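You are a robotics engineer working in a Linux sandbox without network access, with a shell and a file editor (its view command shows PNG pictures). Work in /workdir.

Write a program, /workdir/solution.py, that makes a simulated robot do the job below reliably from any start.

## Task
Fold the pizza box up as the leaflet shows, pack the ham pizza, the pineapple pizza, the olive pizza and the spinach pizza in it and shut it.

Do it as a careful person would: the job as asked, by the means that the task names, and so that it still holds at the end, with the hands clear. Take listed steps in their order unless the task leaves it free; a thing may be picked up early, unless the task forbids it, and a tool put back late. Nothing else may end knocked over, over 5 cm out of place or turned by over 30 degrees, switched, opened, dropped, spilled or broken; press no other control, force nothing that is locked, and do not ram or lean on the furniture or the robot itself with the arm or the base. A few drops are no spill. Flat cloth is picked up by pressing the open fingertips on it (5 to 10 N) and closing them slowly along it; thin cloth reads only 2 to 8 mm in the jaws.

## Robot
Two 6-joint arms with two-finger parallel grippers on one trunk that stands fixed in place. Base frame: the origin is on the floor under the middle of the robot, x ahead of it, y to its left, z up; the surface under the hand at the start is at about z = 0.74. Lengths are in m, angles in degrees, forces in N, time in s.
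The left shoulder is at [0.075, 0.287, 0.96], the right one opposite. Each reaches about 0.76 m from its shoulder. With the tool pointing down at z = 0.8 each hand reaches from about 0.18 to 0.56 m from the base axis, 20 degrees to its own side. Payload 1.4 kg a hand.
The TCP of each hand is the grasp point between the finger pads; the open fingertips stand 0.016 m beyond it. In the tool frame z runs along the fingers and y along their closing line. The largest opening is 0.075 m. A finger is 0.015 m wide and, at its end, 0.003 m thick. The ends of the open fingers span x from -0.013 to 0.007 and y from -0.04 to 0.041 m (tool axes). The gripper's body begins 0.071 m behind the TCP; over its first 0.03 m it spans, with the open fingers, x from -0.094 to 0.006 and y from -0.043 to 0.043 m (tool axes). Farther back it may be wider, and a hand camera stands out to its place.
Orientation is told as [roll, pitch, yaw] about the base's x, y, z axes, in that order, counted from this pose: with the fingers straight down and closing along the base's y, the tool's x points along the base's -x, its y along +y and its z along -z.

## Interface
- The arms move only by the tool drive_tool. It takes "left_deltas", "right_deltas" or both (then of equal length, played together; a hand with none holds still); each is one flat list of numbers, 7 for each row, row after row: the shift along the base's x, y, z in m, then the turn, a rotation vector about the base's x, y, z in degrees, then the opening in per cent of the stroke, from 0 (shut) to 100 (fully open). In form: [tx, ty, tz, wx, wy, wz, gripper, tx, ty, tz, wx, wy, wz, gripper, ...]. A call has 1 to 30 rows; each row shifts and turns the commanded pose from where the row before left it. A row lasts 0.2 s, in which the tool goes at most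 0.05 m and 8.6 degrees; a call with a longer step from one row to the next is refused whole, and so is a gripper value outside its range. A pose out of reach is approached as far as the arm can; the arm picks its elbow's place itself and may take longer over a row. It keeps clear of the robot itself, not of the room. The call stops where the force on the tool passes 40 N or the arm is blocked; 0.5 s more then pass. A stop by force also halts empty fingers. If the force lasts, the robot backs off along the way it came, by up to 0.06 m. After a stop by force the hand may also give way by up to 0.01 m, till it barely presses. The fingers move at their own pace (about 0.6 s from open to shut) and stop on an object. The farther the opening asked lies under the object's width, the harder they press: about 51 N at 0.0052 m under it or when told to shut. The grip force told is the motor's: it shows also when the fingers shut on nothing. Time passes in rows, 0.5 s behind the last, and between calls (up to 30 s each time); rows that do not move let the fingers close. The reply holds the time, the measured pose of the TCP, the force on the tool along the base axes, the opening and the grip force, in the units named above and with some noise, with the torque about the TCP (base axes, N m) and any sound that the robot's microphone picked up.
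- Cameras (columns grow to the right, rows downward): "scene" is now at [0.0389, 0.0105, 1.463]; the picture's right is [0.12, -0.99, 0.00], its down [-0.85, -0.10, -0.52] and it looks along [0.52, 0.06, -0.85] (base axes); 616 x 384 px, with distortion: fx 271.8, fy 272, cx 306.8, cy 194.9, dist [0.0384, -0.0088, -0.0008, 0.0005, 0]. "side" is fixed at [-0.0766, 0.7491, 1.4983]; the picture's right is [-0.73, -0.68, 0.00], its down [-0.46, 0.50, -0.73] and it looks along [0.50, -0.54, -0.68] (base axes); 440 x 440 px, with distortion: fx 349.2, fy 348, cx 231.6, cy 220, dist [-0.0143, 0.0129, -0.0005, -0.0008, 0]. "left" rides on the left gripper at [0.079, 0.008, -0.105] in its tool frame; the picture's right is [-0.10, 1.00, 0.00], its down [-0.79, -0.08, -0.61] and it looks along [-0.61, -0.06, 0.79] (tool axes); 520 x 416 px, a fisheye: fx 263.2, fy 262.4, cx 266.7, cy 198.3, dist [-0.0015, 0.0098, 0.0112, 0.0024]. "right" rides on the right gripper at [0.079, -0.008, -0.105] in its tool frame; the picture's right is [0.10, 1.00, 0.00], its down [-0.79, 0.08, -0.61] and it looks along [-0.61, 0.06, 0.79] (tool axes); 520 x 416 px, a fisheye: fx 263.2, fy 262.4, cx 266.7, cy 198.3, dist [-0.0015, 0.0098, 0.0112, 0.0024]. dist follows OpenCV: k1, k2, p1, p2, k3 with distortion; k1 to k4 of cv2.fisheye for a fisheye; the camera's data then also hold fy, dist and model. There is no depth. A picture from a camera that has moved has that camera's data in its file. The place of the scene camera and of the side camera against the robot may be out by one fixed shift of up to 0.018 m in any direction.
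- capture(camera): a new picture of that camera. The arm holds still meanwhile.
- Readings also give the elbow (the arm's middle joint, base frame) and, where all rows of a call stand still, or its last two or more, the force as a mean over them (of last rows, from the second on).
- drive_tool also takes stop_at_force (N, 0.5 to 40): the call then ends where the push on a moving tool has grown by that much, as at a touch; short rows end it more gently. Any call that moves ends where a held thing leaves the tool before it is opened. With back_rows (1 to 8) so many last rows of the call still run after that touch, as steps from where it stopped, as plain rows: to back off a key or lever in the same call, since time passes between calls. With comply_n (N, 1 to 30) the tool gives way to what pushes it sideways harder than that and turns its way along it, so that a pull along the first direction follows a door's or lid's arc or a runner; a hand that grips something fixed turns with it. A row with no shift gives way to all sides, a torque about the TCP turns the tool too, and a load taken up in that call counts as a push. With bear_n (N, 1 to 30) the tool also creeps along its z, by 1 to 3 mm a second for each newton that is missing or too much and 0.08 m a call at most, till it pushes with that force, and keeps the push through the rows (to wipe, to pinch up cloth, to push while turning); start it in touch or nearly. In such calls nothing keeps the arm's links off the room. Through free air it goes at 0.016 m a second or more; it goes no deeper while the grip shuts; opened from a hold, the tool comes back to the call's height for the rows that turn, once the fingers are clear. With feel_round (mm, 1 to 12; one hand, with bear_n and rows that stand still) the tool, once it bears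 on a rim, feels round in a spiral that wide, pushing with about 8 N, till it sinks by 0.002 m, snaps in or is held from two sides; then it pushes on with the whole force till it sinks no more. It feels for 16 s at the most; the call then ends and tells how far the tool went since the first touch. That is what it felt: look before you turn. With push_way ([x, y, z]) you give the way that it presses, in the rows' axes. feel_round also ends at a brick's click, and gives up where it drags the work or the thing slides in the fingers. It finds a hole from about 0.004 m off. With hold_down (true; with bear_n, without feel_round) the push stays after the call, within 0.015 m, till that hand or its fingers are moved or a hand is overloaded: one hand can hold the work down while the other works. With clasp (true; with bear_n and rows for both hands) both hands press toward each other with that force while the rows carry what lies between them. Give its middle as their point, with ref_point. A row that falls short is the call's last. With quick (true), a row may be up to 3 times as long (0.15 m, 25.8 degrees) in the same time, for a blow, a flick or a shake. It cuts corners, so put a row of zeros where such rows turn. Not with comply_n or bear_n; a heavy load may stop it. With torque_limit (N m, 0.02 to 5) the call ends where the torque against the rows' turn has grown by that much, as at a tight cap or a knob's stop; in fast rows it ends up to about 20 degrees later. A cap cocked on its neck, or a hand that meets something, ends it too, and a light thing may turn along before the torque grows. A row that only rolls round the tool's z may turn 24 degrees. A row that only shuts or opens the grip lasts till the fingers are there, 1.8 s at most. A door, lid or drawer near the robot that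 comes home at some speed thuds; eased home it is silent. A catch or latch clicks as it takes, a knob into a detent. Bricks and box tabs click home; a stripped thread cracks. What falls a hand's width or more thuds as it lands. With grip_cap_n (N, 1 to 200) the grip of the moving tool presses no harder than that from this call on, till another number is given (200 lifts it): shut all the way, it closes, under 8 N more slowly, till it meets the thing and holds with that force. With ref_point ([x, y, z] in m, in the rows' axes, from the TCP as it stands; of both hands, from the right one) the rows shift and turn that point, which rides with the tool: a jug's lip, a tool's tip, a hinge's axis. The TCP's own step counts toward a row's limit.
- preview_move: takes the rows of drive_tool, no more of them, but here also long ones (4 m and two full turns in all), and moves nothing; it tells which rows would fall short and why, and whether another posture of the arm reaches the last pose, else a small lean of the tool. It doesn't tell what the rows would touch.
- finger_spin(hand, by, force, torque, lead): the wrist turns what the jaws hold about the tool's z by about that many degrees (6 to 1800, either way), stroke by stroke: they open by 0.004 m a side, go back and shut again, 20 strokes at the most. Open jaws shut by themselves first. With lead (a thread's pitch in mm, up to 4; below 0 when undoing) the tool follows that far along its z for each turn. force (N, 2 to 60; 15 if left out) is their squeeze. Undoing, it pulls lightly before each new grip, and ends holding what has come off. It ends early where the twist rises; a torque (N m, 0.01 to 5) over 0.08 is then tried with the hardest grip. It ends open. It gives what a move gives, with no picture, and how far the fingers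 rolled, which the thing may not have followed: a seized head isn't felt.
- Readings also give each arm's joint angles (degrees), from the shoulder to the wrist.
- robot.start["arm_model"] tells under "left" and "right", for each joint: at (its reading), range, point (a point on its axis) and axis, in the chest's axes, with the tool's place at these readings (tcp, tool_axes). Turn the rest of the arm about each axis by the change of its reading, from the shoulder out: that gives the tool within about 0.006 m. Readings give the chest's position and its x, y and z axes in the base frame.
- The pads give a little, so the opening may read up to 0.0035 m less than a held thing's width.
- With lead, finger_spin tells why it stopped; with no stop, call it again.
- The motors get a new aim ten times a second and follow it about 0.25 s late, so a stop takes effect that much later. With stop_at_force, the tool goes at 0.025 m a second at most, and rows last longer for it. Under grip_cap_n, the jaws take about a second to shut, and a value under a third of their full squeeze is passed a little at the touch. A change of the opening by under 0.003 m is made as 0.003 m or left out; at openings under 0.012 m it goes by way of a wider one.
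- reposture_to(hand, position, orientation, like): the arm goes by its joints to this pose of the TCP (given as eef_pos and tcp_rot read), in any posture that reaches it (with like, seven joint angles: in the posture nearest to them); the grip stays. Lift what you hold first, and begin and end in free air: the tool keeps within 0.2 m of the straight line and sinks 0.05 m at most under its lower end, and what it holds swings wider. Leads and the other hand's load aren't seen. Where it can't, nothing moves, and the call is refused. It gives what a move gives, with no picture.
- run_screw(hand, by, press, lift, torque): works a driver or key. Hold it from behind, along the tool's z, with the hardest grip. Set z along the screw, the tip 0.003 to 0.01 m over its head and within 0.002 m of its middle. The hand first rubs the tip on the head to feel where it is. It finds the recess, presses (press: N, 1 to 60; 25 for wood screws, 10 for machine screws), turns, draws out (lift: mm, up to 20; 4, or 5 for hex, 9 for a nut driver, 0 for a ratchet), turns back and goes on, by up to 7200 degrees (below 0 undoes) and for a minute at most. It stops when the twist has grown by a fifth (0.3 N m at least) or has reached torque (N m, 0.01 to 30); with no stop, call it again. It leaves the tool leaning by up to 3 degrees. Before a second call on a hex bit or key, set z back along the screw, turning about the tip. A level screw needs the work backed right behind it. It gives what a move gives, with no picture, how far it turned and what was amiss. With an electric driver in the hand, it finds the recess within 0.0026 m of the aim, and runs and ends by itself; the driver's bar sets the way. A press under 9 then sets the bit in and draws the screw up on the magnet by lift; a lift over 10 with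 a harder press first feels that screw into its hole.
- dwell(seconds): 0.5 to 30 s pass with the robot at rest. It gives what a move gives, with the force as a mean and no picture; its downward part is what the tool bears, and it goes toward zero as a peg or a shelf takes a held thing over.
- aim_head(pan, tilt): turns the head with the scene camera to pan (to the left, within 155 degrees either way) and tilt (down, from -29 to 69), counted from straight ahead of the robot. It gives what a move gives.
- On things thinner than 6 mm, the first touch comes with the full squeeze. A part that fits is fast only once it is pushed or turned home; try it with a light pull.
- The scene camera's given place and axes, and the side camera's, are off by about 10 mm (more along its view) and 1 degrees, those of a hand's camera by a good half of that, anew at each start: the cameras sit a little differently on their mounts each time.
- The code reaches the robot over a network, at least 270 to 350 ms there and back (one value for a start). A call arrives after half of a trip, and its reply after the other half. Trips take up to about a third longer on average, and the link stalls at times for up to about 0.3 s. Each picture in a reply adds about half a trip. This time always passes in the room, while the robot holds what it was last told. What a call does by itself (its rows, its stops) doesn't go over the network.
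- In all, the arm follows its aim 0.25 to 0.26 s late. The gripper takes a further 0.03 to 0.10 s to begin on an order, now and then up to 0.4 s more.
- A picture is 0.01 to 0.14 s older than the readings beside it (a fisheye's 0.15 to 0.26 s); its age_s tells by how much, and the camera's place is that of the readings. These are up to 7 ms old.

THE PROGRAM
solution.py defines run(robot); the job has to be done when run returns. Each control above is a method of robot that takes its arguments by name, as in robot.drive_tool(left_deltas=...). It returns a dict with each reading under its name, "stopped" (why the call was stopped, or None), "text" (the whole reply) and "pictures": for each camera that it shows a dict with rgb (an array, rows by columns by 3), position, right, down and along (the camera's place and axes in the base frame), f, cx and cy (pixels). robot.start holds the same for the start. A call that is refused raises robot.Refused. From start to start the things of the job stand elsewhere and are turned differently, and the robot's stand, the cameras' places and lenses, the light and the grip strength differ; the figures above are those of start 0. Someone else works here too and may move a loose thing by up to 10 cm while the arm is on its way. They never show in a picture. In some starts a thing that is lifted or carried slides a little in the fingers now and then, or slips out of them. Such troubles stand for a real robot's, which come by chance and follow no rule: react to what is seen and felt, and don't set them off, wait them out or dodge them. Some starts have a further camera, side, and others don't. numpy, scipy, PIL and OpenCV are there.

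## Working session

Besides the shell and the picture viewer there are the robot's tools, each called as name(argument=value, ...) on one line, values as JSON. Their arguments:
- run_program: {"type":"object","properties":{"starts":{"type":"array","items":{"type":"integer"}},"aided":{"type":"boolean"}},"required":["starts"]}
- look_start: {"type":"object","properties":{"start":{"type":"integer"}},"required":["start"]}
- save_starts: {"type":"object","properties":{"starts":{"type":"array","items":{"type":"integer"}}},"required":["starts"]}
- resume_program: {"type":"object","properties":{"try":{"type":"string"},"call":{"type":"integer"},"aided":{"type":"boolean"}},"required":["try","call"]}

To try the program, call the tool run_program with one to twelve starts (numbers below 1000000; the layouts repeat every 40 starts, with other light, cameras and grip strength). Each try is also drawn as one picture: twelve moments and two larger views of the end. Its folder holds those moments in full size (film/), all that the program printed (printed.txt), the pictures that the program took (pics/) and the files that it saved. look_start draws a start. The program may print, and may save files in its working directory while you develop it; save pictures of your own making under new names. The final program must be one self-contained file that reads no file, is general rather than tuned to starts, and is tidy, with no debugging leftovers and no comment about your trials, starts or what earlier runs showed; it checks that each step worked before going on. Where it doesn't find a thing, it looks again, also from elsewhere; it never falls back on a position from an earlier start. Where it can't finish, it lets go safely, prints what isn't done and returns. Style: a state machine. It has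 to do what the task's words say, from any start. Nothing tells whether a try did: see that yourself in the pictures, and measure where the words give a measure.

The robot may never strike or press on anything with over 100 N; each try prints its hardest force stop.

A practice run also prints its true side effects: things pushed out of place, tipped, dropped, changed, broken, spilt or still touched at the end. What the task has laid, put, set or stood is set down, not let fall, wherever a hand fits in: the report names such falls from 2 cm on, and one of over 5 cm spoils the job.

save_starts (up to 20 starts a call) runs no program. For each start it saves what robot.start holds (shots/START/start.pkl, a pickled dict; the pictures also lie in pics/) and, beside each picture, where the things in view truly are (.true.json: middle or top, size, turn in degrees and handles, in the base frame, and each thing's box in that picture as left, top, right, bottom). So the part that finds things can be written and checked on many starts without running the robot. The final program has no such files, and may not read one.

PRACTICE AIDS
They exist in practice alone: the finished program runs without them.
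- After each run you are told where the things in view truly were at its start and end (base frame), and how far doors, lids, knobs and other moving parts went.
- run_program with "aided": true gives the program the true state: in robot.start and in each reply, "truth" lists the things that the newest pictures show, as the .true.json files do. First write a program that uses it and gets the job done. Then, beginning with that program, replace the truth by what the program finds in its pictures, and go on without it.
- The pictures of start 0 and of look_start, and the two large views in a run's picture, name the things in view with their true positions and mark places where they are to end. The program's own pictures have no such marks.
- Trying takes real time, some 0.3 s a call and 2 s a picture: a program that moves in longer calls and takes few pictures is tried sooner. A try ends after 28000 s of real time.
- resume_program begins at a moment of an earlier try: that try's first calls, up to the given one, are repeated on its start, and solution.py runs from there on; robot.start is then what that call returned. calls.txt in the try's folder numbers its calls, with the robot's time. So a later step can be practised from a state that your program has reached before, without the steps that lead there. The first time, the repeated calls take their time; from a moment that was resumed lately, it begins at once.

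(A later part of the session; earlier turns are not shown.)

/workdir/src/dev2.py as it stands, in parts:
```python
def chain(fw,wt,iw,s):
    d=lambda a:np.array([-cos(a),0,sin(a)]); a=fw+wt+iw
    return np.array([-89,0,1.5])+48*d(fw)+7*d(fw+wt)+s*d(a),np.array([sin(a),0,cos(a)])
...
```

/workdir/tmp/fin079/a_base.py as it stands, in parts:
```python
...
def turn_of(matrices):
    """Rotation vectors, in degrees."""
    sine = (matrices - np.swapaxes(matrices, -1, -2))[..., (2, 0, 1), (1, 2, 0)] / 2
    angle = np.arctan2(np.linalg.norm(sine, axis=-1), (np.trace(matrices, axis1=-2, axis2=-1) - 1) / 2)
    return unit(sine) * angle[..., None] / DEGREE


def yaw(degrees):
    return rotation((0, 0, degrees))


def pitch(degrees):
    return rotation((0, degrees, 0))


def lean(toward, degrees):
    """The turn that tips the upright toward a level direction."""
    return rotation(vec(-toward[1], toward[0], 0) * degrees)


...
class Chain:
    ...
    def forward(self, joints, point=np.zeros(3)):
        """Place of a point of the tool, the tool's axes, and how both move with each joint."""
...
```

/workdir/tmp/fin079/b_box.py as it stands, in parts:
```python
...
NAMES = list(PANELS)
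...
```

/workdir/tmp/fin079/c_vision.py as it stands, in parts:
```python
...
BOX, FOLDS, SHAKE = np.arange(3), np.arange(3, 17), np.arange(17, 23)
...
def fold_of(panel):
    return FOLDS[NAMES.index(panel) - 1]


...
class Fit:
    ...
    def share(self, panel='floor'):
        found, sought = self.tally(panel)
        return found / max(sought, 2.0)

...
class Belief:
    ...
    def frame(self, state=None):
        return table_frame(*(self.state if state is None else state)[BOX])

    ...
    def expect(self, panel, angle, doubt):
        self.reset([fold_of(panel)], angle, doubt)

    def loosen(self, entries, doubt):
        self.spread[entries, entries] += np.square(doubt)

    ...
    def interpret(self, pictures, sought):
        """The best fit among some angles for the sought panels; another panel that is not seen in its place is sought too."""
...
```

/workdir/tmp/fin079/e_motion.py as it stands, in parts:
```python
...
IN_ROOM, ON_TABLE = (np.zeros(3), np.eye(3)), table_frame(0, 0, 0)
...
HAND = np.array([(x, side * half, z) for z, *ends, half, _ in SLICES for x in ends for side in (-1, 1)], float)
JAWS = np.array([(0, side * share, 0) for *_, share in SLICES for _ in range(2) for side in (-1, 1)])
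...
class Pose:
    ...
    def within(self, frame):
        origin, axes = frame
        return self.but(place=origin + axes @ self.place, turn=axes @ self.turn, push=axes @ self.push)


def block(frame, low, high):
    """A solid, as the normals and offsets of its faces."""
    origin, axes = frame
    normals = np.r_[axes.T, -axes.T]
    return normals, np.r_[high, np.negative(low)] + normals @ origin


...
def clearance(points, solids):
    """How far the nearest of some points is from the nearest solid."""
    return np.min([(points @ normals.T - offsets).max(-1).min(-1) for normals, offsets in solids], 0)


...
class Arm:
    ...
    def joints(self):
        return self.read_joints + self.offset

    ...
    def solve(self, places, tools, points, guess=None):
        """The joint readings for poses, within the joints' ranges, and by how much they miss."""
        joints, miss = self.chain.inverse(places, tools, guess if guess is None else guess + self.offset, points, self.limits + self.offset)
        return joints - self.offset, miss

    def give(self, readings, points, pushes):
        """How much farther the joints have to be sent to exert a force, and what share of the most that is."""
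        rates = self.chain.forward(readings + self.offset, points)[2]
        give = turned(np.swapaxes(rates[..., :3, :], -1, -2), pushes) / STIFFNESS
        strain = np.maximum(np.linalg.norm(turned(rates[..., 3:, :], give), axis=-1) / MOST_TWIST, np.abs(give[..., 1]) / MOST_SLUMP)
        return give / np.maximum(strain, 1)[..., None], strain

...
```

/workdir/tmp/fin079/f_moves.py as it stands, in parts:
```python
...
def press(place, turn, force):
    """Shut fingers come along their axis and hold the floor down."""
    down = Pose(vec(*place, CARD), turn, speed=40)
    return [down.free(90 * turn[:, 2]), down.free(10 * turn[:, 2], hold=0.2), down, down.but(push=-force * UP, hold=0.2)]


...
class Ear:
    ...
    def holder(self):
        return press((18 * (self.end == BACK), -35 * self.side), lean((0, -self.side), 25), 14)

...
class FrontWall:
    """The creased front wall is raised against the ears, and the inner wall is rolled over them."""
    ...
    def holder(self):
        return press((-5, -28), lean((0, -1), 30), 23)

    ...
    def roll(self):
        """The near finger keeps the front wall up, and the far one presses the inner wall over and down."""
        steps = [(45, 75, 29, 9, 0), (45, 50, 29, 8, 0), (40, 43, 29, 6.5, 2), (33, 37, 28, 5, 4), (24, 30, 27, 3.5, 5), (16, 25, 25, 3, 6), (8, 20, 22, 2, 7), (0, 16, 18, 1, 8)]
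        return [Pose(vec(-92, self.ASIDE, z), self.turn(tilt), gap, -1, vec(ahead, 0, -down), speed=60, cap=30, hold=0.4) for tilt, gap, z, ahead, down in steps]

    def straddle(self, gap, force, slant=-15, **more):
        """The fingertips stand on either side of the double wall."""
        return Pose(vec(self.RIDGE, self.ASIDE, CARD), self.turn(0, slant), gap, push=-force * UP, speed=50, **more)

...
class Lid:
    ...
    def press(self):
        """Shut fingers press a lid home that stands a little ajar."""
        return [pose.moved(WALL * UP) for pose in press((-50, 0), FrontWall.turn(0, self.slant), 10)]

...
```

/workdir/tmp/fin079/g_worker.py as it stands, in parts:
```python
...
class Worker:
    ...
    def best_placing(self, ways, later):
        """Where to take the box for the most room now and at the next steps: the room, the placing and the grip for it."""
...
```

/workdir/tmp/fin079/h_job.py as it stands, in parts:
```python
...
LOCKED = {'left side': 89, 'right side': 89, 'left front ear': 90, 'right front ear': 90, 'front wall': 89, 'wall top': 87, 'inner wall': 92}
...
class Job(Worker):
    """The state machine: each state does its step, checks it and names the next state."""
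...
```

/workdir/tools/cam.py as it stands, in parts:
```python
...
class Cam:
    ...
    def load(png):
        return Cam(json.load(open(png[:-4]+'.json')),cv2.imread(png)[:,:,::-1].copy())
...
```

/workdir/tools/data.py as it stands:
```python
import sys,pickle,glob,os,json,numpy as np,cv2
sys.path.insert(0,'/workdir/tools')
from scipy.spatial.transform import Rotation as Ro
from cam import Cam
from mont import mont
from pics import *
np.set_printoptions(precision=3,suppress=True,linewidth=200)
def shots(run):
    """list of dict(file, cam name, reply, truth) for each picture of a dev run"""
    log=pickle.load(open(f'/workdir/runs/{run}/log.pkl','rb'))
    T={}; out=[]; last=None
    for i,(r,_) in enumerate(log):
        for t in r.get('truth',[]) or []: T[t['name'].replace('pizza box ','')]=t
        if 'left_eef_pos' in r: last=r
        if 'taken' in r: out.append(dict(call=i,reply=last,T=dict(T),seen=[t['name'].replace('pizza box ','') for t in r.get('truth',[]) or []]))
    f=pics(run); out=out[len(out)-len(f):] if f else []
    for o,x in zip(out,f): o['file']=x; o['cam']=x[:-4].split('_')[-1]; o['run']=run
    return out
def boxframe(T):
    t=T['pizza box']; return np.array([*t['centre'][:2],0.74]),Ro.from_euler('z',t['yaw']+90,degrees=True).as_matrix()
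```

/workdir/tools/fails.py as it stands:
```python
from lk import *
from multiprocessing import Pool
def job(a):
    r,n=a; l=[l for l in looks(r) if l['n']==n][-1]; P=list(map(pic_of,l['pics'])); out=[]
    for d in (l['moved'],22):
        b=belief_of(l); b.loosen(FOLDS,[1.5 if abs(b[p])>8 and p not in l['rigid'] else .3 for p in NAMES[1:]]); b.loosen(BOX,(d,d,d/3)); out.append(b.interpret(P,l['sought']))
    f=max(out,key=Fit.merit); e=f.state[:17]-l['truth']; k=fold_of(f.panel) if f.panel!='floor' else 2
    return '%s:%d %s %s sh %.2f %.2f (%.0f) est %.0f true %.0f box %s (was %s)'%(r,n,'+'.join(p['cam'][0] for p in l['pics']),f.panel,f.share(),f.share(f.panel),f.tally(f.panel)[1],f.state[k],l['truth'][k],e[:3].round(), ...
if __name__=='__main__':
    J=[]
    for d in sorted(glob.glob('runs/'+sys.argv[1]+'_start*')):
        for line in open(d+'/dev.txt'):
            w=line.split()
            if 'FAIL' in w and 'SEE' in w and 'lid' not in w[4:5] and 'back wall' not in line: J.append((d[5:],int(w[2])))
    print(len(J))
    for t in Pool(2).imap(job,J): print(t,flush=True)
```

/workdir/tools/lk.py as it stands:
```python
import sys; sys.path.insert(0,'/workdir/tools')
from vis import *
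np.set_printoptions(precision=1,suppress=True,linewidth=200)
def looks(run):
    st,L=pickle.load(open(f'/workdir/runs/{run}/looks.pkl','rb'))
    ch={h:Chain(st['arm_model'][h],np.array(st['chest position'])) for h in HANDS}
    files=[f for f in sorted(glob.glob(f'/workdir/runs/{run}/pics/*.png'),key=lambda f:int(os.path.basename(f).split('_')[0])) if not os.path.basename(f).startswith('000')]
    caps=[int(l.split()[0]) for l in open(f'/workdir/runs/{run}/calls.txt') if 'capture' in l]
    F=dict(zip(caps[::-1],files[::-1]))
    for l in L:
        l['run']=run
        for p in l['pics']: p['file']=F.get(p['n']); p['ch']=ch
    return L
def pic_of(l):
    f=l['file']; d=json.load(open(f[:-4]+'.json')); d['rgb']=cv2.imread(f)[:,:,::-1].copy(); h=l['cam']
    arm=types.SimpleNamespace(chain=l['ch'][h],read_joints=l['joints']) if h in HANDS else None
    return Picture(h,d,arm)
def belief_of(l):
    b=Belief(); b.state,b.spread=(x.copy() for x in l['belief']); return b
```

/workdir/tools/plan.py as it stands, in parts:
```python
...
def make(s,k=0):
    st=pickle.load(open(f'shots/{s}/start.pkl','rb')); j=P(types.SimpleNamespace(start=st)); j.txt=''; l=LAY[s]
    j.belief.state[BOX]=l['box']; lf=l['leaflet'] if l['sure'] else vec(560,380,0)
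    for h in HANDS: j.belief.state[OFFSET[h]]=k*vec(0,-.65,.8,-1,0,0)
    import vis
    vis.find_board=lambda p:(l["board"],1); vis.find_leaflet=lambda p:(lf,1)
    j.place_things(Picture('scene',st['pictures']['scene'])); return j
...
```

```bash
cd /workdir; sed -i "s/l\['rigid'\]/l.get('rigid',{})/" tools/fails.py; for d in runs/07[79]_start*; do echo -n "${d:5:3}_${d:14}: $(grep -h '== INNER' $d/dev.txt | sed 's/.*\] //' | grep -o 'wt=[0-9]*\|iw=[0-9]*' | tr '\n' ' ')"; awk '/== INNER/{f=1} /== FRONT/{f=0} f' $d/dev.txt | awk '/STROKE/{printf " S%s:",$5; n++} n>5{exit} p{match($0,/w[0-9]+\/[0-9]+/); a=substr($0,RSTART,RLENGTH); match($0,/e\[[-0-9]+/); printf " %s(%s)", a, substr($0,RSTART+2,RLENGTH-2); p=0} /LEVEL/{p=1}'; echo; done; time python3 tools/fails.py '07[79]' | cut -c1-150
```

```text
077_45: wt=12 iw=77  S0: w60/1(-7) w71/10(-1) S14:
077_46: wt=6 iw=82  S1: w61/12(-5) w66/9(-3) S15:
077_47: wt=46 iw=35  S2: w59/0(-6) w60/7(-3) w62/8(-3) S14: S26:
077_48: 
077_49: wt=3 iw=82  S0: w60/1(-6) w64/15(-3) S12: S31:
077_50: wt=26 iw=58  S0: () w59/2(-7) w64/8(-5) S12: S31:
077_51: wt=25 iw=54  S1: () w63/13(-4) S15:
077_52: wt=7 iw=81  S1: w60/5(-5) S2: w60/5(-9) w70/8(-2) S16:
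077_53: wt=2 iw=72  S-1: w60/7(-6) w60/15(-5) w61/9(-5) S1: w60/3(-7) w61/14(-2) w60/6(-4) S-1: w60/8(-7) w65/9(-4) S17:
077_54: wt=11 iw=80  S0: () w61/6(-6) w67/9(-3) S19: S27:
077_55: wt=14 iw=76  S3: w60/4(-6) S6: w61/5(-7) S5: w59/14(-4) w65/14(0) S19: S29:
077_56: wt=3 iw=82  S1: w60/6(-6) w67/10(-3) S12: S29:
079_57: wt=21 iw=56  S0: w59/4(-9) w64/13(-4) S14: S29:
079_58: wt=52 iw=31  S0: w59/0(-5) w62/8(-2) S12:
079_59: wt=12 iw=78  S1: w60/1(-6) S1: w60/6(-7) w68/8(-2) S13:
079_60: wt=4 iw=83  S-1: w59/0(-8) w64/12(-2) S17: S30:
079_61: wt=40 iw=39  S0: () w65/9(-3) S17:
079_62: wt=2 iw=70  S0: w60/7(-10) w60/8(-5) w60/13(-5) S1: () S-1: () w60/11(-2) w60/2(-4) S1: w60/0(-7) w60/11(-3) w60/3(-6) S0: w60/13(-5) S2:
079_63: wt=4 iw=83  S1: w60/3(-6) w69/9(-2) S15: S30:
079_64: wt=17 iw=75  S1: w59/0(-7) w64/12(-2) S10: S21: S31: S28:
079_65: wt=24 iw=62  S0: w58/0(-7) w65/9(-3) S15: S21:
079_66: wt=11 iw=66  S-1: w60/5(-5) S2: w60/5(-6) S1: w59/8(-7) S3: w61/7(-6) w65/10(-3) S17:
079_68: 
079_69: wt=10 iw=81  S0: w61/10(-7) w68/10(-3) S1: w58/0(-7) w64/10(-4) S14: S30:
113
077_start46:161 r+r right back ear sh 0.83 0.66 (14) est 49 true 50 box [ 7.  1. -1.] (was [ 6.  1. -1.])
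077_start46:744 l floor sh 0.58 0.58 (29) est 20 true 20 box [ 4. -1.  0.] (was [ 1. -0. -0.])
077_start46:749 l floor sh 0.64 0.64 (31) est 20 true 21 box [ 4. -2. -1.] (was [-2. -3. -1.])
077_start49:291 r+r right front ear sh 0.69 0.99 (11) est 83 true 84 box [-13.   1.   0.] (was [-13.   0.   0.])
077_start50:629 l+l right wing sh 0.74 0.54 (23) est 5 true 0 box [-5. -1.  2.] (was [-6. -2.  1.])
077_start50:635 l+l right wing sh 0.81 0.53 (23) est 23 true 0 box [-7.  4.  1.] (was [-6. -2.  1.])
077_start52:933 l floor sh 0.68 0.68 (42) est 20 true 18 box [8. 5. 2.] (was [8. 6. 1.])
079_start57:5 s floor sh 0.52 0.52 (51) est 5 true 4 box [44.  3.  1.] (was [22.  4.  2.])
079_start57:1014 s floor sh 0.76 0.76 (30) est 40 true 41 box [-10.   5.  -1.] (was [73. -1. -1.])
079_start57:1014 s floor sh 0.76 0.76 (30) est 40 true 41 box [-10.   5.  -1.] (was [73. -1. -1.])
079_start58:201 r+r right back ear sh 0.89 0.57 (11) est 0 true 0 box [ 6. -8. -2.] (was [ 5. -8. -2.])
079_start58:531 l+l front wall sh 0.83 0.65 (40) est 23 true 28 box [ 5. -8. -1.] (was [ 6. -9. -1.])
079_start58:657 l floor sh 0.70 0.70 (51) est -30 true -29 box [ 3. -4. -1.] (was [ 4.  0. -1.])
079_start58:965 s floor sh 0.36 0.36 (54) est 25 true 53 box [ 18. -23. -28.] (was [ 80. -32. -23.])
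079_start58:965 s floor sh 0.36 0.36 (54) est 25 true 53 box [ 18. -23. -28.] (was [ 80. -32. -23.])
079_start58:965 s floor sh 0.36 0.36 (54) est 25 true 53 box [ 18. -23. -28.] (was [ 80. -32. -23.])
079_start58:965 s floor sh 0.36 0.36 (54) est 25 true 53 box [ 18. -23. -28.] (was [ 80. -32. -23.])
079_start58:965 s floor sh 0.36 0.36 (54) est 25 true 53 box [ 18. -23. -28.] (was [ 80. -32. -23.])
079_start58:965 s floor sh 0.36 0.36 (54) est 25 true 53 box [ 18. -23. -28.] (was [ 80. -32. -23.])
079_start58:965 s floor sh 0.36 0.36 (54) est 25 true 53 box [ 18. -23. -28.] (was [ 80. -32. -23.])
079_start58:965 s floor sh 0.36 0.36 (54) est 25 true 53 box [ 18. -23. -28.] (was [ 80. -32. -23.])
079_start58:968 s floor sh 0.34 0.34 (47) est 31 true 53 box [ 26. -17. -22.] (was [ 80. -32. -23.])
079_start58:968 s floor sh 0.34 0.34 (47) est 31 true 53 box [ 26. -17. -22.] (was [ 80. -32. -23.])
079_start58:968 s floor sh 0.34 0.34 (47) est 31 true 53 box [ 26. -17. -22.] (was [ 80. -32. -23.])
079_start58:968 s floor sh 0.34 0.34 (47) est 31 true 53 box [ 26. -17. -22.] (was [ 80. -32. -23.])
079_start58:968 s floor sh 0.34 0.34 (47) est 31 true 53 box [ 26. -17. -22.] (was [ 80. -32. -23.])
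079_start58:968 s floor sh 0.34 0.34 (47) est 31 true 53 box [ 26. -17. -22.] (was [ 80. -32. -23.])
079_start58:968 s floor sh 0.34 0.34 (47) est 31 true 53 box [ 26. -17. -22.] (was [ 80. -32. -23.])
079_start58:968 s floor sh 0.34 0.34 (47) est 31 true 53 box [ 26. -17. -22.] (was [ 80. -32. -23.])
079_start58:971 s floor sh 0.40 0.40 (53) est 22 true 53 box [ 29. -17. -31.] (was [ 80. -32. -23.])
079_start58:971 s floor sh 0.40 0.40 (53) est 22 true 53 box [ 29. -17. -31.] (was [ 80. -32. -23.])
079_start58:971 s floor sh 0.40 0.40 (53) est 22 true 53 box [ 29. -17. -31.] (was [ 80. -32. -23.])
079_start58:971 s floor sh 0.40 0.40 (53) est 22 true 53 box [ 29. -17. -31.] (was [ 80. -32. -23.])
079_start58:971 s floor sh 0.40 0.40 (53) est 22 true 53 box [ 29. -17. -31.] (was [ 80. -32. -23.])
079_start58:971 s floor sh 0.40 0.40 (53) est 22 true 53 box [ 29. -17. -31.] (was [ 80. -32. -23.])
079_start58:971 s floor sh 0.40 0.40 (53) est 22 true 53 box [ 29. -17. -31.] (was [ 80. -32. -23.])
079_start58:971 s floor sh 0.40 0.40 (53) est 22 true 53 box [ 29. -17. -31.] (was [ 80. -32. -23.])
079_start58:1037 s floor sh 0.43 0.43 (46) est 51 true 51 box [29. 14. -0.] (was [ 77. -32. -20.])
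079_start58:1037 s floor sh 0.43 0.43 (46) est 51 true 51 box [29. 14. -0.] (was [ 77. -32. -20.])
079_start58:1037 s floor sh 0.43 0.43 (46) est 51 true 51 box [29. 14. -0.] (was [ 77. -32. -20.])
079_start58:1037 s floor sh 0.43 0.43 (46) est 51 true 51 box [29. 14. -0.] (was [ 77. -32. -20.])
079_start58:1037 s floor sh 0.43 0.43 (46) est 51 true 51 box [29. 14. -0.] (was [ 77. -32. -20.])
079_start58:1037 s floor sh 0.43 0.43 (46) est 51 true 51 box [29. 14. -0.] (was [ 77. -32. -20.])
079_start58:1037 s floor sh 0.43 0.43 (46) est 51 true 51 box [29. 14. -0.] (was [ 77. -32. -20.])
079_start58:1037 s floor sh 0.43 0.43 (46) est 51 true 51 box [29. 14. -0.] (was [ 77. -32. -20.])
079_start58:1040 s floor sh 0.33 0.33 (57) est 26 true 51 box [ 39. -12. -25.] (was [ 77. -32. -20.])
079_start58:1040 s floor sh 0.33 0.33 (57) est 26 true 51 box [ 39. -12. -25.] (was [ 77. -32. -20.])
079_start58:1040 s floor sh 0.33 0.33 (57) est 26 true 51 box [ 39. -12. -25.] (was [ 77. -32. -20.])
079_start58:1040 s floor sh 0.33 0.33 (57) est 26 true 51 box [ 39. -12. -25.] (was [ 77. -32. -20.])
079_start58:1040 s floor sh 0.33 0.33 (57) est 26 true 51 box [ 39. -12. -25.] (was [ 77. -32. -20.])
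079_start58:1040 s floor sh 0.33 0.33 (57) est 26 true 51 box [ 39. -12. -25.] (was [ 77. -32. -20.])
079_start58:1040 s floor sh 0.33 0.33 (57) est 26 true 51 box [ 39. -12. -25.] (was [ 77. -32. -20.])
079_start58:1040 s floor sh 0.33 0.33 (57) est 26 true 51 box [ 39. -12. -25.] (was [ 77. -32. -20.])
079_start58:1043 s floor sh 0.31 0.31 (51) est 25 true 51 box [ 57. -10. -26.] (was [ 77. -32. -20.])
079_start58:1043 s floor sh 0.31 0.31 (51) est 25 true 51 box [ 57. -10. -26.] (was [ 77. -32. -20.])
079_start58:1043 s floor sh 0.31 0.31 (51) est 25 true 51 box [ 57. -10. -26.] (was [ 77. -32. -20.])
079_start58:1043 s floor sh 0.31 0.31 (51) est 25 true 51 box [ 57. -10. -26.] (was [ 77. -32. -20.])
079_start58:1043 s floor sh 0.31 0.31 (51) est 25 true 51 box [ 57. -10. -26.] (was [ 77. -32. -20.])
079_start58:1043 s floor sh 0.31 0.31 (51) est 25 true 51 box [ 57. -10. -26.] (was [ 77. -32. -20.])
079_start58:1043 s floor sh 0.31 0.31 (51) est 25 true 51 box [ 57. -10. -26.] (was [ 77. -32. -20.])
079_start58:1043 s floor sh 0.31 0.31 (51) est 25 true 51 box [ 57. -10. -26.] (was [ 77. -32. -20.])
079_start59:17 l floor sh 0.67 0.67 (95) est 3 true 3 box [ 5. -3.  0.] (was [ 5. -2. -0.])
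079_start59:164 r+r right back ear sh 0.90 0.68 (9) est -1 true 0 box [ 4.  0. -1.] (was [ 4. -2. -1.])
079_start59:170 r+r right back ear sh 0.94 0.58 (8) est -2 true 0 box [ 4.  0. -1.] (was [ 4. -2. -1.])
079_start59:302 l+l left front ear sh 0.85 0.53 (11) est 68 true 59 box [ 2. -4. -0.] (was [ 3. -2.  0.])
079_start59:308 l+l left front ear sh 0.78 0.70 (10) est 58 true 59 box [ 1. -3. -0.] (was [ 3. -2.  0.])
079_start59:322 l+l left front ear sh 0.84 0.61 (11) est 62 true 59 box [ 3. -4. -0.] (was [ 4. -3. -0.])
079_start59:376 l+l inner wall sh 0.77 0.69 (30) est 6 true 0 box [ 2. -6. -0.] (was [ 7. -5. -0.])
079_start63:781 r floor sh 0.70 0.70 (60) est 1 true 2 box [ 3. -2. -1.] (was [ 8. -4. -1.])
079_start63:893 s floor sh 0.73 0.73 (53) est 26 true 27 box [18.  5. -1.] (was [ 4. 70. -8.])
079_start63:893 s floor sh 0.73 0.73 (53) est 26 true 27 box [18.  5. -1.] (was [ 4. 70. -8.])
079_start63:893 s floor sh 0.73 0.73 (53) est 26 true 27 box [18.  5. -1.] (was [ 4. 70. -8.])
079_start63:893 s floor sh 0.73 0.73 (53) est 26 true 27 box [18.  5. -1.] (was [ 4. 70. -8.])
079_start63:948 l floor sh 0.69 0.69 (62) est 51 true 51 box [ 8. -5. -0.] (was [ 8. -2. -1.])
079_start64:888 s floor sh 0.22 0.22 (54) est 19 true 32 box [ 92.   3. -13.] (was [ 85. -23. -12.])
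079_start64:888 s floor sh 0.22 0.22 (54) est 19 true 32 box [ 92.   3. -13.] (was [ 85. -23. -12.])
079_start64:888 s floor sh 0.22 0.22 (54) est 19 true 32 box [ 92.   3. -13.] (was [ 85. -23. -12.])
079_start64:888 s floor sh 0.22 0.22 (54) est 19 true 32 box [ 92.   3. -13.] (was [ 85. -23. -12.])
079_start64:888 s floor sh 0.22 0.22 (54) est 19 true 32 box [ 92.   3. -13.] (was [ 85. -23. -12.])
079_start64:888 s floor sh 0.22 0.22 (54) est 19 true 32 box [ 92.   3. -13.] (was [ 85. -23. -12.])
079_start64:888 s floor sh 0.22 0.22 (54) est 19 true 32 box [ 92.   3. -13.] (was [ 85. -23. -12.])
079_start64:888 s floor sh 0.22 0.22 (54) est 19 true 32 box [ 92.   3. -13.] (was [ 85. -23. -12.])
079_start64:891 s floor sh 0.91 0.91 (57) est 33 true 32 box [-12.   4.   1.] (was [ 10. -23. -12.])
079_start64:891 s floor sh 0.91 0.91 (57) est 33 true 32 box [-12.   4.   1.] (was [ 10. -23. -12.])
079_start64:891 s floor sh 0.91 0.91 (57) est 33 true 32 box [-12.   4.   1.] (was [ 10. -23. -12.])
079_start64:891 s floor sh 0.91 0.91 (57) est 33 true 32 box [-12.   4.   1.] (was [ 10. -23. -12.])
079_start64:891 s floor sh 0.91 0.91 (57) est 33 true 32 box [-12.   4.   1.] (was [ 10. -23. -12.])
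079_start64:891 s floor sh 0.91 0.91 (57) est 33 true 32 box [-12.   4.   1.] (was [ 10. -23. -12.])
079_start64:935 s floor sh 0.90 0.90 (55) est 49 true 47 box [-10.   5.   2.] (was [  0. -17. -17.])
079_start64:935 s floor sh 0.90 0.90 (55) est 49 true 47 box [-10.   5.   2.] (was [  0. -17. -17.])
079_start64:935 s floor sh 0.90 0.90 (55) est 49 true 47 box [-10.   5.   2.] (was [  0. -17. -17.])
079_start64:935 s floor sh 0.90 0.90 (55) est 49 true 47 box [-10.   5.   2.] (was [  0. -17. -17.])
079_start64:935 s floor sh 0.90 0.90 (55) est 49 true 47 box [-10.   5.   2.] (was [  0. -17. -17.])
079_start64:935 s floor sh 0.90 0.90 (55) est 49 true 47 box [-10.   5.   2.] (was [  0. -17. -17.])
079_start65:173 r+r right back ear sh 0.83 0.69 (14) est 64 true 65 box [0. 2. 0.] (was [1. 2. 0.])
079_start65:179 r+r right back ear sh 0.77 0.63 (13) est 65 true 65 box [ 1.  1. -1.] (was [ 1.  2. -1.])
079_start66:917 l+l flap sh 0.83 0.69 (28) est 9 true 36 box [-4.  7.  1.] (was [-9.  4.  1.])
079_start66:923 l+l flap sh 0.86 0.70 (30) est -3 true 36 box [-0.  7.  1.] (was [-9.  4.  1.])
079_start66:1096 s floor sh 0.73 0.73 (56) est 45 true 42 box [11. 25.  3.] (was [-34.  55. -12.])
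079_start66:1096 s floor sh 0.73 0.73 (56) est 45 true 42 box [11. 25.  3.] (was [-34.  55. -12.])
079_start66:1096 s floor sh 0.73 0.73 (56) est 45 true 42 box [11. 25.  3.] (was [-34.  55. -12.])
079_start66:1096 s floor sh 0.73 0.73 (56) est 45 true 42 box [11. 25.  3.] (was [-34.  55. -12.])
079_start66:1096 s floor sh 0.73 0.73 (56) est 45 true 42 box [11. 25.  3.] (was [-34.  55. -12.])
079_start68:179 r+r right back ear sh 0.91 0.63 (9) est -0 true 0 box [12. -0. -1.] (was [11. -2. -1.])
079_start68:185 r+r right back ear sh 0.93 0.54 (8) est 1 true 0 box [12. -0. -1.] (was [11. -2. -1.])
079_start68:209 r+r right back ear sh 0.91 0.68 (10) est 1 true 0 box [13. -1. -1.] (was [14. -3. -1.])
079_start68:215 r+r right back ear sh 0.92 0.52 (7) est -1 true 0 box [13. -1. -1.] (was [14. -3. -1.])
079_start68:239 r+r right back ear sh 0.94 0.61 (7) est 1 true 0 box [13. -3. -1.] (was [14. -5. -1.])
079_start68:245 r+r right back ear sh 0.94 0.61 (8) est -2 true 0 box [14. -2. -1.] (was [14. -5. -1.])
079_start68:269 r+r right back ear sh 0.93 0.58 (10) est 1 true 0 box [14. -3. -1.] (was [15. -3. -1.])
079_start68:275 r+r right back ear sh 0.95 0.66 (6) est -2 true 0 box [15. -1. -1.] (was [15. -3. -1.])
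079_start69:502 l+l front wall sh 0.84 0.70 (37) est 39 true 38 box [-21.   9.   1.] (was [-24.   6.   1.])
079_start69:826 r floor sh 0.70 0.70 (67) est 18 true 17 box [-20.   8.   1.] (was [-20.   7.   1.])
real	2m29.358s
user	4m47.611s
sys	0m4.098s
```

```bash
cd /workdir; cat > /tmp/a.py <<'E'
import sys; sys.path.insert(0,'/workdir/tools')
from vis import *
import plan
np.set_printoptions(precision=1,suppress=True,linewidth=200)
J=pickle.load(open('runs/079_start60/joints.pkl','rb'))
for j in J:
    if j['n'] in (462,463,490,491): print(j['n'],j['h'],'wanted',j['wanted'],'read',j['read'],'sent',j['sent'])
st=pickle.load(open('shots/20/start.pkl','rb')); job=Job(types.SimpleNamespace(start=st)); a=job.right
print(a.limits)
import glob
for d in sorted(glob.glob('runs/07[79]_start*')):
    J=pickle.load(open(d+'/joints.pkl','rb'))
    j=[j for j in J if j['h']=='right' and abs(j['push'][2]+23)<.1]
    if j:
        j=j[0]; p,t,_=a.chain.forward(j['read']); q,u,_=a.chain.forward(j['sent'])
        print(d[5:],p[:2].round(),'sent-read',(j['sent']-j['read']),'twist %.1f'%np.linalg.norm(turn_of(u@t.T)),'dist %.0f'%np.linalg.norm(p-q))
job.belief.state[BOX]=(464,205,-9)
h=FrontWall().holder()[-1].within(job.belief.frame()); r=a.solve(h.place,h.tool,h.point)[0]; print(r,a.give(r,h.point,h.push))
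E
python3 /tmp/a.py; grep -h "ARRANGE\|CARRY" runs/079_start60/dev.txt | tail -12 | cut -c1-80; grep -n "STIFFNESS\b.*=\|^SAG\|^FRICTION" fin/a_base.py
```

```text
462 right wanted [38.1 63.6 46.8 46.9 68.9 53.4] read [38.1 63.6 46.6 47.  69.3 53.2] sent [38.3 64.3 46.2 46.3 68.2 54. ]
463 right wanted [40.8 83.4 23.  49.7 70.1 56.2] read [40.4 84.5 21.8 50.8 70.2 56. ] sent [41.  84.4 23.2 50.3 70.8 56.8]
490 right wanted [38.5 59.3 55.1 42.5 69.4 54.7] read [38.4 59.3 55.5 43.  70.3 53.9] sent [38.7 60.4 54.  41.9 68.8 55.3]
491 right wanted [41.2 76.3 37.6 42.2 70.5 57.3] read [41.  75.8 38.9 42.6 71.2 56.9] sent [41.4 77.4 36.5 42.9 71.2 57.9]
[[-147.  -87.   23.  -87.    3. -117.]
 [ 172.  117.  174.   87.  177.  117.]]
077_start45 [450.  58.] sent-read [ 0.6  8.9  5.   1.  11.6 -2.6] twist 18.4 dist 131
077_start46 [442.  73.] sent-read [ 0.2  9.2  3.9  2.1 11.8 -2.6] twist 18.7 dist 131
077_start47 [424. 109.] sent-read [ 0.3  8.8  4.4  3.5 11.  -3.1] twist 19.4 dist 135
077_start49 [426.  61.] sent-read [ 0.3  8.7  4.4  2.2 12.5 -2.9] twist 19.2 dist 129
077_start50 [466.  29.] sent-read [ 0.5  8.3  5.   3.4 12.  -2.8] twist 19.9 dist 132
077_start51 [439.  58.] sent-read [ 0.3  8.5  4.4  2.3 11.9 -2.9] twist 18.7 dist 128
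077_start52 [458. 101.] sent-read [ 0.4  9.6  3.8  4.8  9.7 -2.5] twist 20.0 dist 140
077_start53 [454.  74.] sent-read [ 0.3  8.4  4.7  2.3 11.6 -2.8] twist 18.7 dist 130
077_start54 [422.  27.] sent-read [ 0.3  8.6  3.9  4.5 12.3 -2.9] twist 20.5 dist 127
077_start55 [451.  90.] sent-read [ 0.4  7.4  5.7  1.3 10.8 -2.6] twist 17.5 dist 124
077_start56 [441.  61.] sent-read [ 0.3  8.9  4.1  1.1 11.9 -2.8] twist 17.9 dist 127
079_start57 [456. 106.] sent-read [ 0.3  9.1  3.7  5.4 10.7 -2.7] twist 20.5 dist 141
079_start58 [441.  47.] sent-read [ 0.5  9.   3.9 -0.2 12.6 -2.8] twist 17.4 dist 125
079_start59 [442.  41.] sent-read [ 0.3  8.7  3.6 -2.  12.2 -3. ] twist 15.5 dist 117
079_start61 [421.  41.] sent-read [ 0.3  8.6  4.6  3.6 12.4 -3.3] twist 20.2 dist 131
079_start63 [434. 103.] sent-read [ 0.4  8.5  5.4  0.1 11.9 -2.6] twist 17.9 dist 132
079_start64 [433.  18.] sent-read [ 0.4  8.3  4.9  3.1 12.1 -2.9] twist 19.7 dist 128
079_start65 [428.  53.] sent-read [ 0.3  8.8  4.6  1.7 12.3 -3.1] twist 18.9 dist 128
079_start66 [423.  33.] sent-read [ 0.4  8.9  4.4  2.3 11.9 -2.7] twist 19.0 dist 126
079_start69 [462.  45.] sent-read [ 0.4  8.5  4.4  2.8 12.  -2.8] twist 19.2 dist 130
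[42.1 87.8 23.  51.1 71.8 55.2] (array([ 0. ,  8. ,  4.3,  5.7,  9.8, -2.1]), np.float64(1.161130825758634))
232 ARRANGE Ear right front ear 0 room 10
264 CARRY [420. 180.   0.] [35. 94. 28.]
276 ARRANGE Ear left front ear 0 room 17
308 CARRY [460. 200.  20.] [35. 94. 28.]
319 ARRANGE InnerWall inner wall 1 room 15
391 ARRANGE Hook front wall 0 room 19
444 CARRY [460. 200. -10.] [35. 94. 28.]
455 ARRANGE FrontWall  0 room -67
472 CARRY [460. 200. -10.] [35. 94. 28.]
483 ARRANGE FrontWall  0 room 1
500 ARRANGE FrontWall  0 room 1
517 ARRANGE FrontWall  0 room 1
77:STIFFNESS = vec(80, 80, 80, 10, 10, 10) * 1000 * DEGREE ** 2
78:FRICTION = vec(0.15, 1.15, 0.87, 0.65, 0.7, 0.6)
79:SAG = vec(0, -0.05, -0.25, 0.05, 0, 0)
```

```bash
cd /workdir; cat > /tmp/a.py <<'E'
import sys; sys.path.insert(0,'/workdir/tools')
from vis import *
import plan
np.set_printoptions(precision=1,suppress=True,linewidth=200)
from scipy.spatial import ConvexHull
def pts(p):
    t=p.tool; o=p.place-t@p.point; return o+(HAND+p.gap*JAWS)@t.T
def dense(p):
    P=pts(p).reshape(-1,4,3); out=[]
    w=np.array([((1-a)*(1-b),(1-a)*b,a*(1-b),a*b) for a in np.linspace(0,1,7) for b in np.linspace(0,1,7)])
    Q=np.einsum('wk,skd->swd',w,P)
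    return np.concatenate([Q.reshape(-1,3),((Q[:-1]+Q[1:])/2)[[0,1,2,3,4,6,7,8,9,11]].reshape(-1,3)])
F=FrontWall(); L=[*F.roll(),F.straddle(20,20)]
alts={'now':((-5,-28),lean((0,-1),30),23),'a':((-5,-28),lean((-.4,-1),33),23),'b':((0,-28),lean((0,-1),30)@pitch(-15),23),'c':((0,-28),lean((0,-1),30)@pitch(-25),23),'d':((0,-28),lean((0,-1),30)@pitch(-15),19),'e':((0,-30),lean((0,-1),30)@pitch(-15)@yaw(25),23),'f':((5,-30),lean((0,-1),28)@pitch(-25)@yaw(20),21)}
for k,a in alts.items():
    h=press(*a)[-1]; D=dense(h)
    d=min(np.linalg.norm(dense(l)[:,None]-D,axis=2).min() for l in L)
    wall=clearance(D,[block(IN_ROOM,(-86,-100,-99),(86,-92,48)),block(IN_ROOM,(84,-100,-99),(95,-35,48))]); ear=clearance(D,[block(IN_ROOM,(-95,-95,-99),(-35,95,58))])
    out=[]
    for s in (20,22,28,17,2,12):
        j=plan.make(s); 
        for n,v in {**LOCKED,'front wall':33,'wall top':4,'left back ear':90,'right back ear':90}.items(): j.belief.expect(n,v,1)
        W=type('W',(FrontWall,),{'holder':lambda self:press(*a)})()
        r,p,g=j.best_placing([W],[]); out.append('%d:%.0f@%d,%d,%d'%(s,r,*p))
    print(k,'hands %.0f wall %.0f iw %.0f'%(d,wall,ear),*out,flush=True)
E
time python3 /tmp/a.py
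```

```text
now hands 36 wall 5 iw 23 20:1@460,200,-10 22:3@460,160,-10 28:3@460,160,-10 17:7@460,140,0 2:12@420,100,10 12:7@460,140,0
a hands 27 wall 2 iw 5 20:2@420,180,20 22:0@460,160,0 28:2@420,160,20 17:2@420,180,20 2:10@420,60,10 12:1@460,140,0
b hands 22 wall 5 iw 5 20:2@420,180,20 22:-0@460,160,0 28:2@420,160,20 17:3@440,160,20 2:9@420,40,10 12:1@460,140,0
c hands 18 wall 4 iw -5 20:-2@420,180,20 22:-5@460,180,10 28:-1@420,160,20 17:-1@420,160,20 2:7@440,80,30 12:-4@460,160,10
d hands 22 wall 5 iw 5 20:4@460,200,-10 22:5@460,160,-10 28:5@460,160,-10 17:8@460,140,0 2:12@420,100,10 12:8@460,140,0
e hands 22 wall 3 iw 3 20:2@420,180,20 22:1@460,160,0 28:1@460,160,0 17:3@460,160,20 2:9@420,60,10 12:2@460,140,0
f hands 16 wall 7 iw 0 20:3@440,180,20 22:0@460,160,0 28:2@420,160,20 17:4@440,160,20 2:8@440,100,30 12:1@460,140,0
real	0m50.572s
user	0m49.911s
sys	0m0.824s
```

```bash
cd /workdir; awk '$1>=874 && $1<=935' runs/079_start59/dev.txt | grep -v CHECKP | cut -c1-150; echo; awk '$1>=964 && $1<=1008' runs/079_start57/dev.txt | grep -v "CHECKP\| go " | cut -c1-150
```

```text
874 do L[-38 1 237] e[2 -1 -8] F[0 -1 2] w75/0 | 340 107 23 
874 PRINT Setback in shutting the lid: the lid does not come along
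874 SETBACK ls=89 rs=89 lfe=90 rfe=90 lbe=95 rbe=91 fw=90 wt=80 iw=99 bw=40 lid=54 lw=91 rw=88 flap=76
875 go L[44 372 237] e[-2 8 -3] F[-5 -1 -2] w75/0 |  bw=42 lid=27
876 do R[-41 -252 198] e[7 2 -1] F[0 -1 2] w75/0 |  
877 go R[-314 -482 242] e[0 1 2] F[-3 4 -3] w75/0 |  
880 SEE 880 scene  sh 0.71 err [23.2  5.3 -1.4] rbe+5 fw-46 wt+3 iw-15 bw+40 lid-26 lw+9 rw-7 flap-3 3.1s
881 go R[-24 -237 101] e[-1 -1 1] F[8 -1 0] w75/0 |  
884 go L[-50 2 195] e[-3 4 -10] F[2 -7 3] w75/0 |  
886 SEE 883 right back wall FAIL err [23.2  5.3 -1.4] rbe+5 fw-46 wt+3 iw-15 bw+40 lid-26 lw+9 rw-7 flap-3 39.0s
887 go R[-43 -236 133] e[-1 0 3] F[-7 1 0] w75/0 |  
890 go L[-72 2 230] e[-5 4 -5] F[-1 -1 4] w75/0 |  
892 SEE 889 right back wall sh 0.89 0.79 a=39/29 err [ 3.4 -3.4 -0.7] rbe+4 wt+12 iw-10 lw+15 rw-4 flap+14 48.0s
893 ARRANGE Lid  0 room 23
894 go R[-44 -236 98] e[-3 0 -2] F[-1 -1 -3] w75/0 |  
897 go L[-71 0 195] e[-3 4 -10] F[-1 1 -3] w75/0 |  
899 SEE 896 right back wall sh 0.89 0.78 a=48/12 err [ 2.9 -3.  -0.6] rbe+5 wt+13 iw-11 bw+6 lid-15 lw+15 flap+14 24.6s
900 go R[-54 -111 113] e[0 -2 -1] F[7 1 0] w0/44 |  
901 do R[-54 -83 58] e[0 0 -1] F[0 1 -3] w0/44 |  
902 do R[-56 -86 41] e[-2 -3 -3] F[-2 1 -11] w0/43 |  
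903 go L[221 -2 202] e[-5 5 -8] F[-7 8 -2] w75/0 |  
904 do L[222 -1 158] e[-5 6 -7] F[8 -7 3] w75/0 |  
905 do L[-8 6 119] e[-8 10 -9] F[-4 6 -1] w75/0 |  lid=54
906 do R[-50 -151 110] e[5 -1 -1] F[0 0 3] w0/44 |  
907 go R[-42 -238 99] e[-1 -2 -1] F[-8 1 0] w75/0 |  
911 SEE 911 left lid sh 0.68 0.56 a=54 err [ 1.2 -1.3 -0.8] rbe+5 wt+13 iw-11 bw+48 lw+21 rw-6 5.4s
912 do L[-19 6 103] e[-7 7 -9] F[-3 5 -1] w75/0 |  lid=64
916 SEE 916 left lid FAIL err [ 2.2 -1.3 -0.8] rbe+5 wt+13 iw-11 bw+48 lid-10 lw+21 rw-6 7.4s
917 do L[-32 6 79] e[-6 7 10] F[8 -5 -17] w56/13 | 338 106 23 lid=79 flap=80
919 do L[-31 5 53] e[0 6 1] F[2 -3 -12] w75/0 | 341 107 23 wt=78 lid=90 flap=1
920 do L[-67 2 236] e[0 -3 -9] F[1 -4 2] w75/0 |  lid=55 flap=29
921 go R[-43 -235 100] e[0 -1 0] F[-7 2 1] w75/0 |  
924 go L[-71 3 202] e[-2 3 -3] F[-4 5 -2] w75/0 |  
926 SEE 923 right back wall sh 0.90 0.89 a=65/35 err [ 2.1 -4.8 -0.3] wt+15 iw-13 bw+23 lid-19 lw+32 rw-6 flap+47 30.5s
926 PRINT Setback in shutting the lid: the lid does not stay shut
926 SETBACK ls=89 rs=89 lfe=90 rfe=90 lbe=95 rbe=91 fw=90 wt=78 iw=100 bw=42 lid=55 lw=91 rw=89 flap=29
927 go L[41 369 236] e[-5 5 -4] F[0 1 3] w75/0 |  rbe=88
928 do R[-41 -251 200] e[7 1 2] F[0 -1 3] w75/0 |  
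929 go R[-314 -482 241] e[-1 1 1] F[-4 4 -1] w75/0 |  lbe=89 bw=52
932 SEE 932 scene  sh 0.79 err [-0.6 -2.1 -0.4] lbe+5 rbe+4 wt+15 iw-13 bw+18 lid-16 lw+32 rw+8 flap+46 0.4s
933 go R[-45 -234 100] e[-2 0 0] F[0 0 -3] w75/0 |  

964 SEE 961 right back wall sh 0.91 0.92 a=39/20 err [-0.7 -1.5  0.4] lbe+4 rbe+3 bw-50 rw-4 12.7s
964 PRINT Setback in shutting the lid: the lid does not stay shut
964 SETBACK ls=89 rs=89 lfe=90 rfe=90 lbe=90 rbe=91 fw=89 wt=88 iw=91 bw=90 lid=20 lw=91 rw=76 flap=78
966 do R[-23 -242 199] e[4 2 2] F[0 0 5] w75/0 |  
970 SEE 970 scene  sh 0.85 err [-6.4 -0.7 -0.1] lbe+4 rbe+4 bw-3 lw+12 flap+3 0.5s
976 SEE 973 right back wall sh 0.93 0.89 a=41/19 err [-2.4 -2.9 -0. ] lw+12 flap+3 21.8s
977 CARRY [340. 160.  30.] [35. 94. 28.]
981 SEE 981 left  sh 0.92 err [-2.1 -0.6 -0.4] rbe+5 flap+3 0.2s
983 do L[26 94 22] e[-8 0 -6] F[2 1 -2] w40/0 |  
984 do L[26 96 29] e[3 2 1] F[0 0 5] w2/29 | 297 155 26 
985 do L[27 95 27] e[-3 8 -1] F[6 -3 -1] w2/30 | 339 168 29 
986 do L[37 88 96] e[9 0 3] F[0 0 3] w26/0 |  
989 SEE 989 left  sh 0.91 err [-2.7 -3.1 -0. ] lbe+3 flap+3 0.2s
989 ARRANGE Lid  0 room 15
995 SEE 992 right back wall sh 0.94 0.90 a=41/15 err [-1.9 -2.8 -0.7] lid-5 29.8s
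997 do R[-57 -82 62] e[2 -1 3] F[0 0 -3] w0/42 |  
998 do R[-61 -83 42] e[-3 -2 -2] F[-3 1 -12] w0/42 |  
1000 do L[231 -5 148] e[-5 0 -7] F[9 -5 3] w75/0 |  
1001 do L[46 -11 157] e[40 -2 29] F[-11 2 -9] w75/0 | 327 169 34 lid=36 rw=64
1002 do R[-63 -141 102] e[3 0 -9] F[0 0 4] w0/42 | 314 160 41 rw=74
1007 SEE 1007 left lid sh 0.77 0.65 a=35 err [-3.4 -1.2 -1.2] bw+50 lw-7 rw-4 1.4s
1008 do L[-15 -13 242] e[0 -5 -3] F[-1 -2 2] w75/0 |  lid=20
1008 PRINT Setback in shutting the lid: the lid does not come along
1008 SETBACK ls=89 rs=89 lfe=90 rfe=90 lbe=91 rbe=91 fw=89 wt=88 iw=91 bw=40 lid=20 lw=91 rw=74 flap=77
```

```bash
cd /workdir; for s in 57 58 59 61 63 64 65 66 69; do echo -n "$s: "; awk '/ARRANGE LidFlap/{f=1} /== BACK/{f=0} f' runs/079_start$s/dev.txt | grep 'SEE\|==' | awk '/==/{printf " |%s",$3;next} {r=0;l=0; if(match($0,/rw[-+][0-9]+/)) r=substr($0,RSTART+2,RLENGTH-2); if(match($0,/lw[-+][0-9]+/)) l=substr($0,RSTART+2,RLENGTH-2); printf " %s/%s",l,r}'; echo; done; cat > /tmp/a.py <<'E'
import sys; sys.path.insert(0,'/workdir/tools')
from lk import *
from multiprocessing import Pool
def job(a):
    r,l=a; P=list(map(pic_of,l['pics'])); t=''
    for Q in (P[:1],):
        b=belief_of(l); b.loosen(FOLDS,[1.5 if abs(b[p])>8 and p not in l['rigid'] else .3 for p in NAMES[1:]]); b.loosen(BOX,(15,15,5)); f=b.interpret(Q,l['sought']); e=f.state[:17]-l['truth']
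        t+=' sh %.2f %.2f d %s lid %.0f/%.0f flap %.0f/%.0f rw %.0f/%.0f'%(f.share(),f.share('lid'),e[:3],*[x for p in ('lid','flap','right wing') for x in (f.state[fold_of(p)],l['truth'][fold_of(p)])])
    return r[9:]+':%d'%l['n']+t
J=[(r,l) for s in (57,59,61,63,65,69) for r in ['079_start%d'%s] for l in [l for l in looks(r) if l['panel']=='lid'][:3]]
for t in Pool(2).imap(job,J): print(t)
E
python3 /tmp/a.py
```

```text
57:  0/0 0/0 0/0 0/0 0/+7 |LID_EDGES 0/+3 +7/0 0/0 0/-4
58:  +3/0 0/0 +5/0 +4/0 +4/0 +4/0 0/0 0/0 0/0 0/0 |LID_EDGES 0/0 +4/0 +10/0 +6/0
59:  0/0 0/0 0/+14 |LID_EDGES 0/+5 0/0 0/0 -6/0
61:  +10/0 +8/0 +7/0 |LID_EDGES +7/0 0/0 0/+6 -3/0
63:  +8/0 +8/0 +8/+12 +8/+11 |LID_EDGES +8/+5 +9/0 +16/0 +12/0
64:  0/0 0/0 0/+6 0/+12 |LID_EDGES 0/+5 +13/+3 +19/0 +13/0
65:  0/0 0/0 0/0 0/0 0/0 0/0 0/0 0/0 |LID_EDGES 0/0 +10/0 +8/0 0/0
66:  0/0 0/0 0/0 0/+4 0/0 0/0 0/0 0/0 0/0 0/0 0/+8 |LID_EDGES 0/+5 +5/+4 0/0 0/0
69:  0/0 0/0 0/0 0/0 |LID_EDGES 0/0 0/0 +6/0 +13/0
57:951 sh 0.91 0.77 d [ 0.1  3.8 -1.2] lid 39/39 flap 78/76 rw 81/74
57:956 sh 0.95 0.97 d [-1.9  0.8 -1.5] lid 42/42 flap 76/76 rw 75/75
57:1007 sh 0.84 0.79 d [-1.   1.5 -1.2] lid 36/36 flap 78/77 rw 73/74
59:873 sh 0.85 0.74 d [-1.   0.4  0.9] lid 52/54 flap 72/76 rw 82/88
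59:911 sh 0.91 0.89 d [-1.3  2.7 -0.4] lid 53/54 flap 86/76 rw 84/89
59:916 sh 0.78 0.64 d [ 1.1 -3.8 -0.7] lid 63/64 flap 74/76 rw 82/89
61:854 sh 0.87 0.85 d [-5.   3.7 -0.7] lid 56/53 flap 68/72 rw 93/90
61:859 sh 0.88 0.75 d [-3.9  0.4 -0.7] lid 61/62 flap 78/72 rw 84/90
63:886 sh 0.81 0.93 d [ 8.9 -2.7 -2.4] lid 44/42 flap 85/84 rw 80/77
63:930 sh 0.73 0.76 d [25.3 14.1 -7.7] lid 45/32 flap 104/82 rw 76/76
63:977 sh 0.76 0.59 d [12.8  0.5 -4.8] lid 36/36 flap 108/81 rw 81/76
65:960 sh 0.82 0.82 d [-6.2  3.4 -0.1] lid 51/53 flap 78/76 rw 90/90
65:965 sh 0.87 0.76 d [-3.4  2.9 -0.2] lid 64/64 flap 82/76 rw 85/90
69:889 sh 0.80 0.79 d [-19.2   8.7   2. ] lid 48/48 flap 85/81 rw 89/92
69:894 sh 0.78 0.67 d [-15.5   1.3   0.5] lid 57/59 flap 81/81 rw 86/92
```

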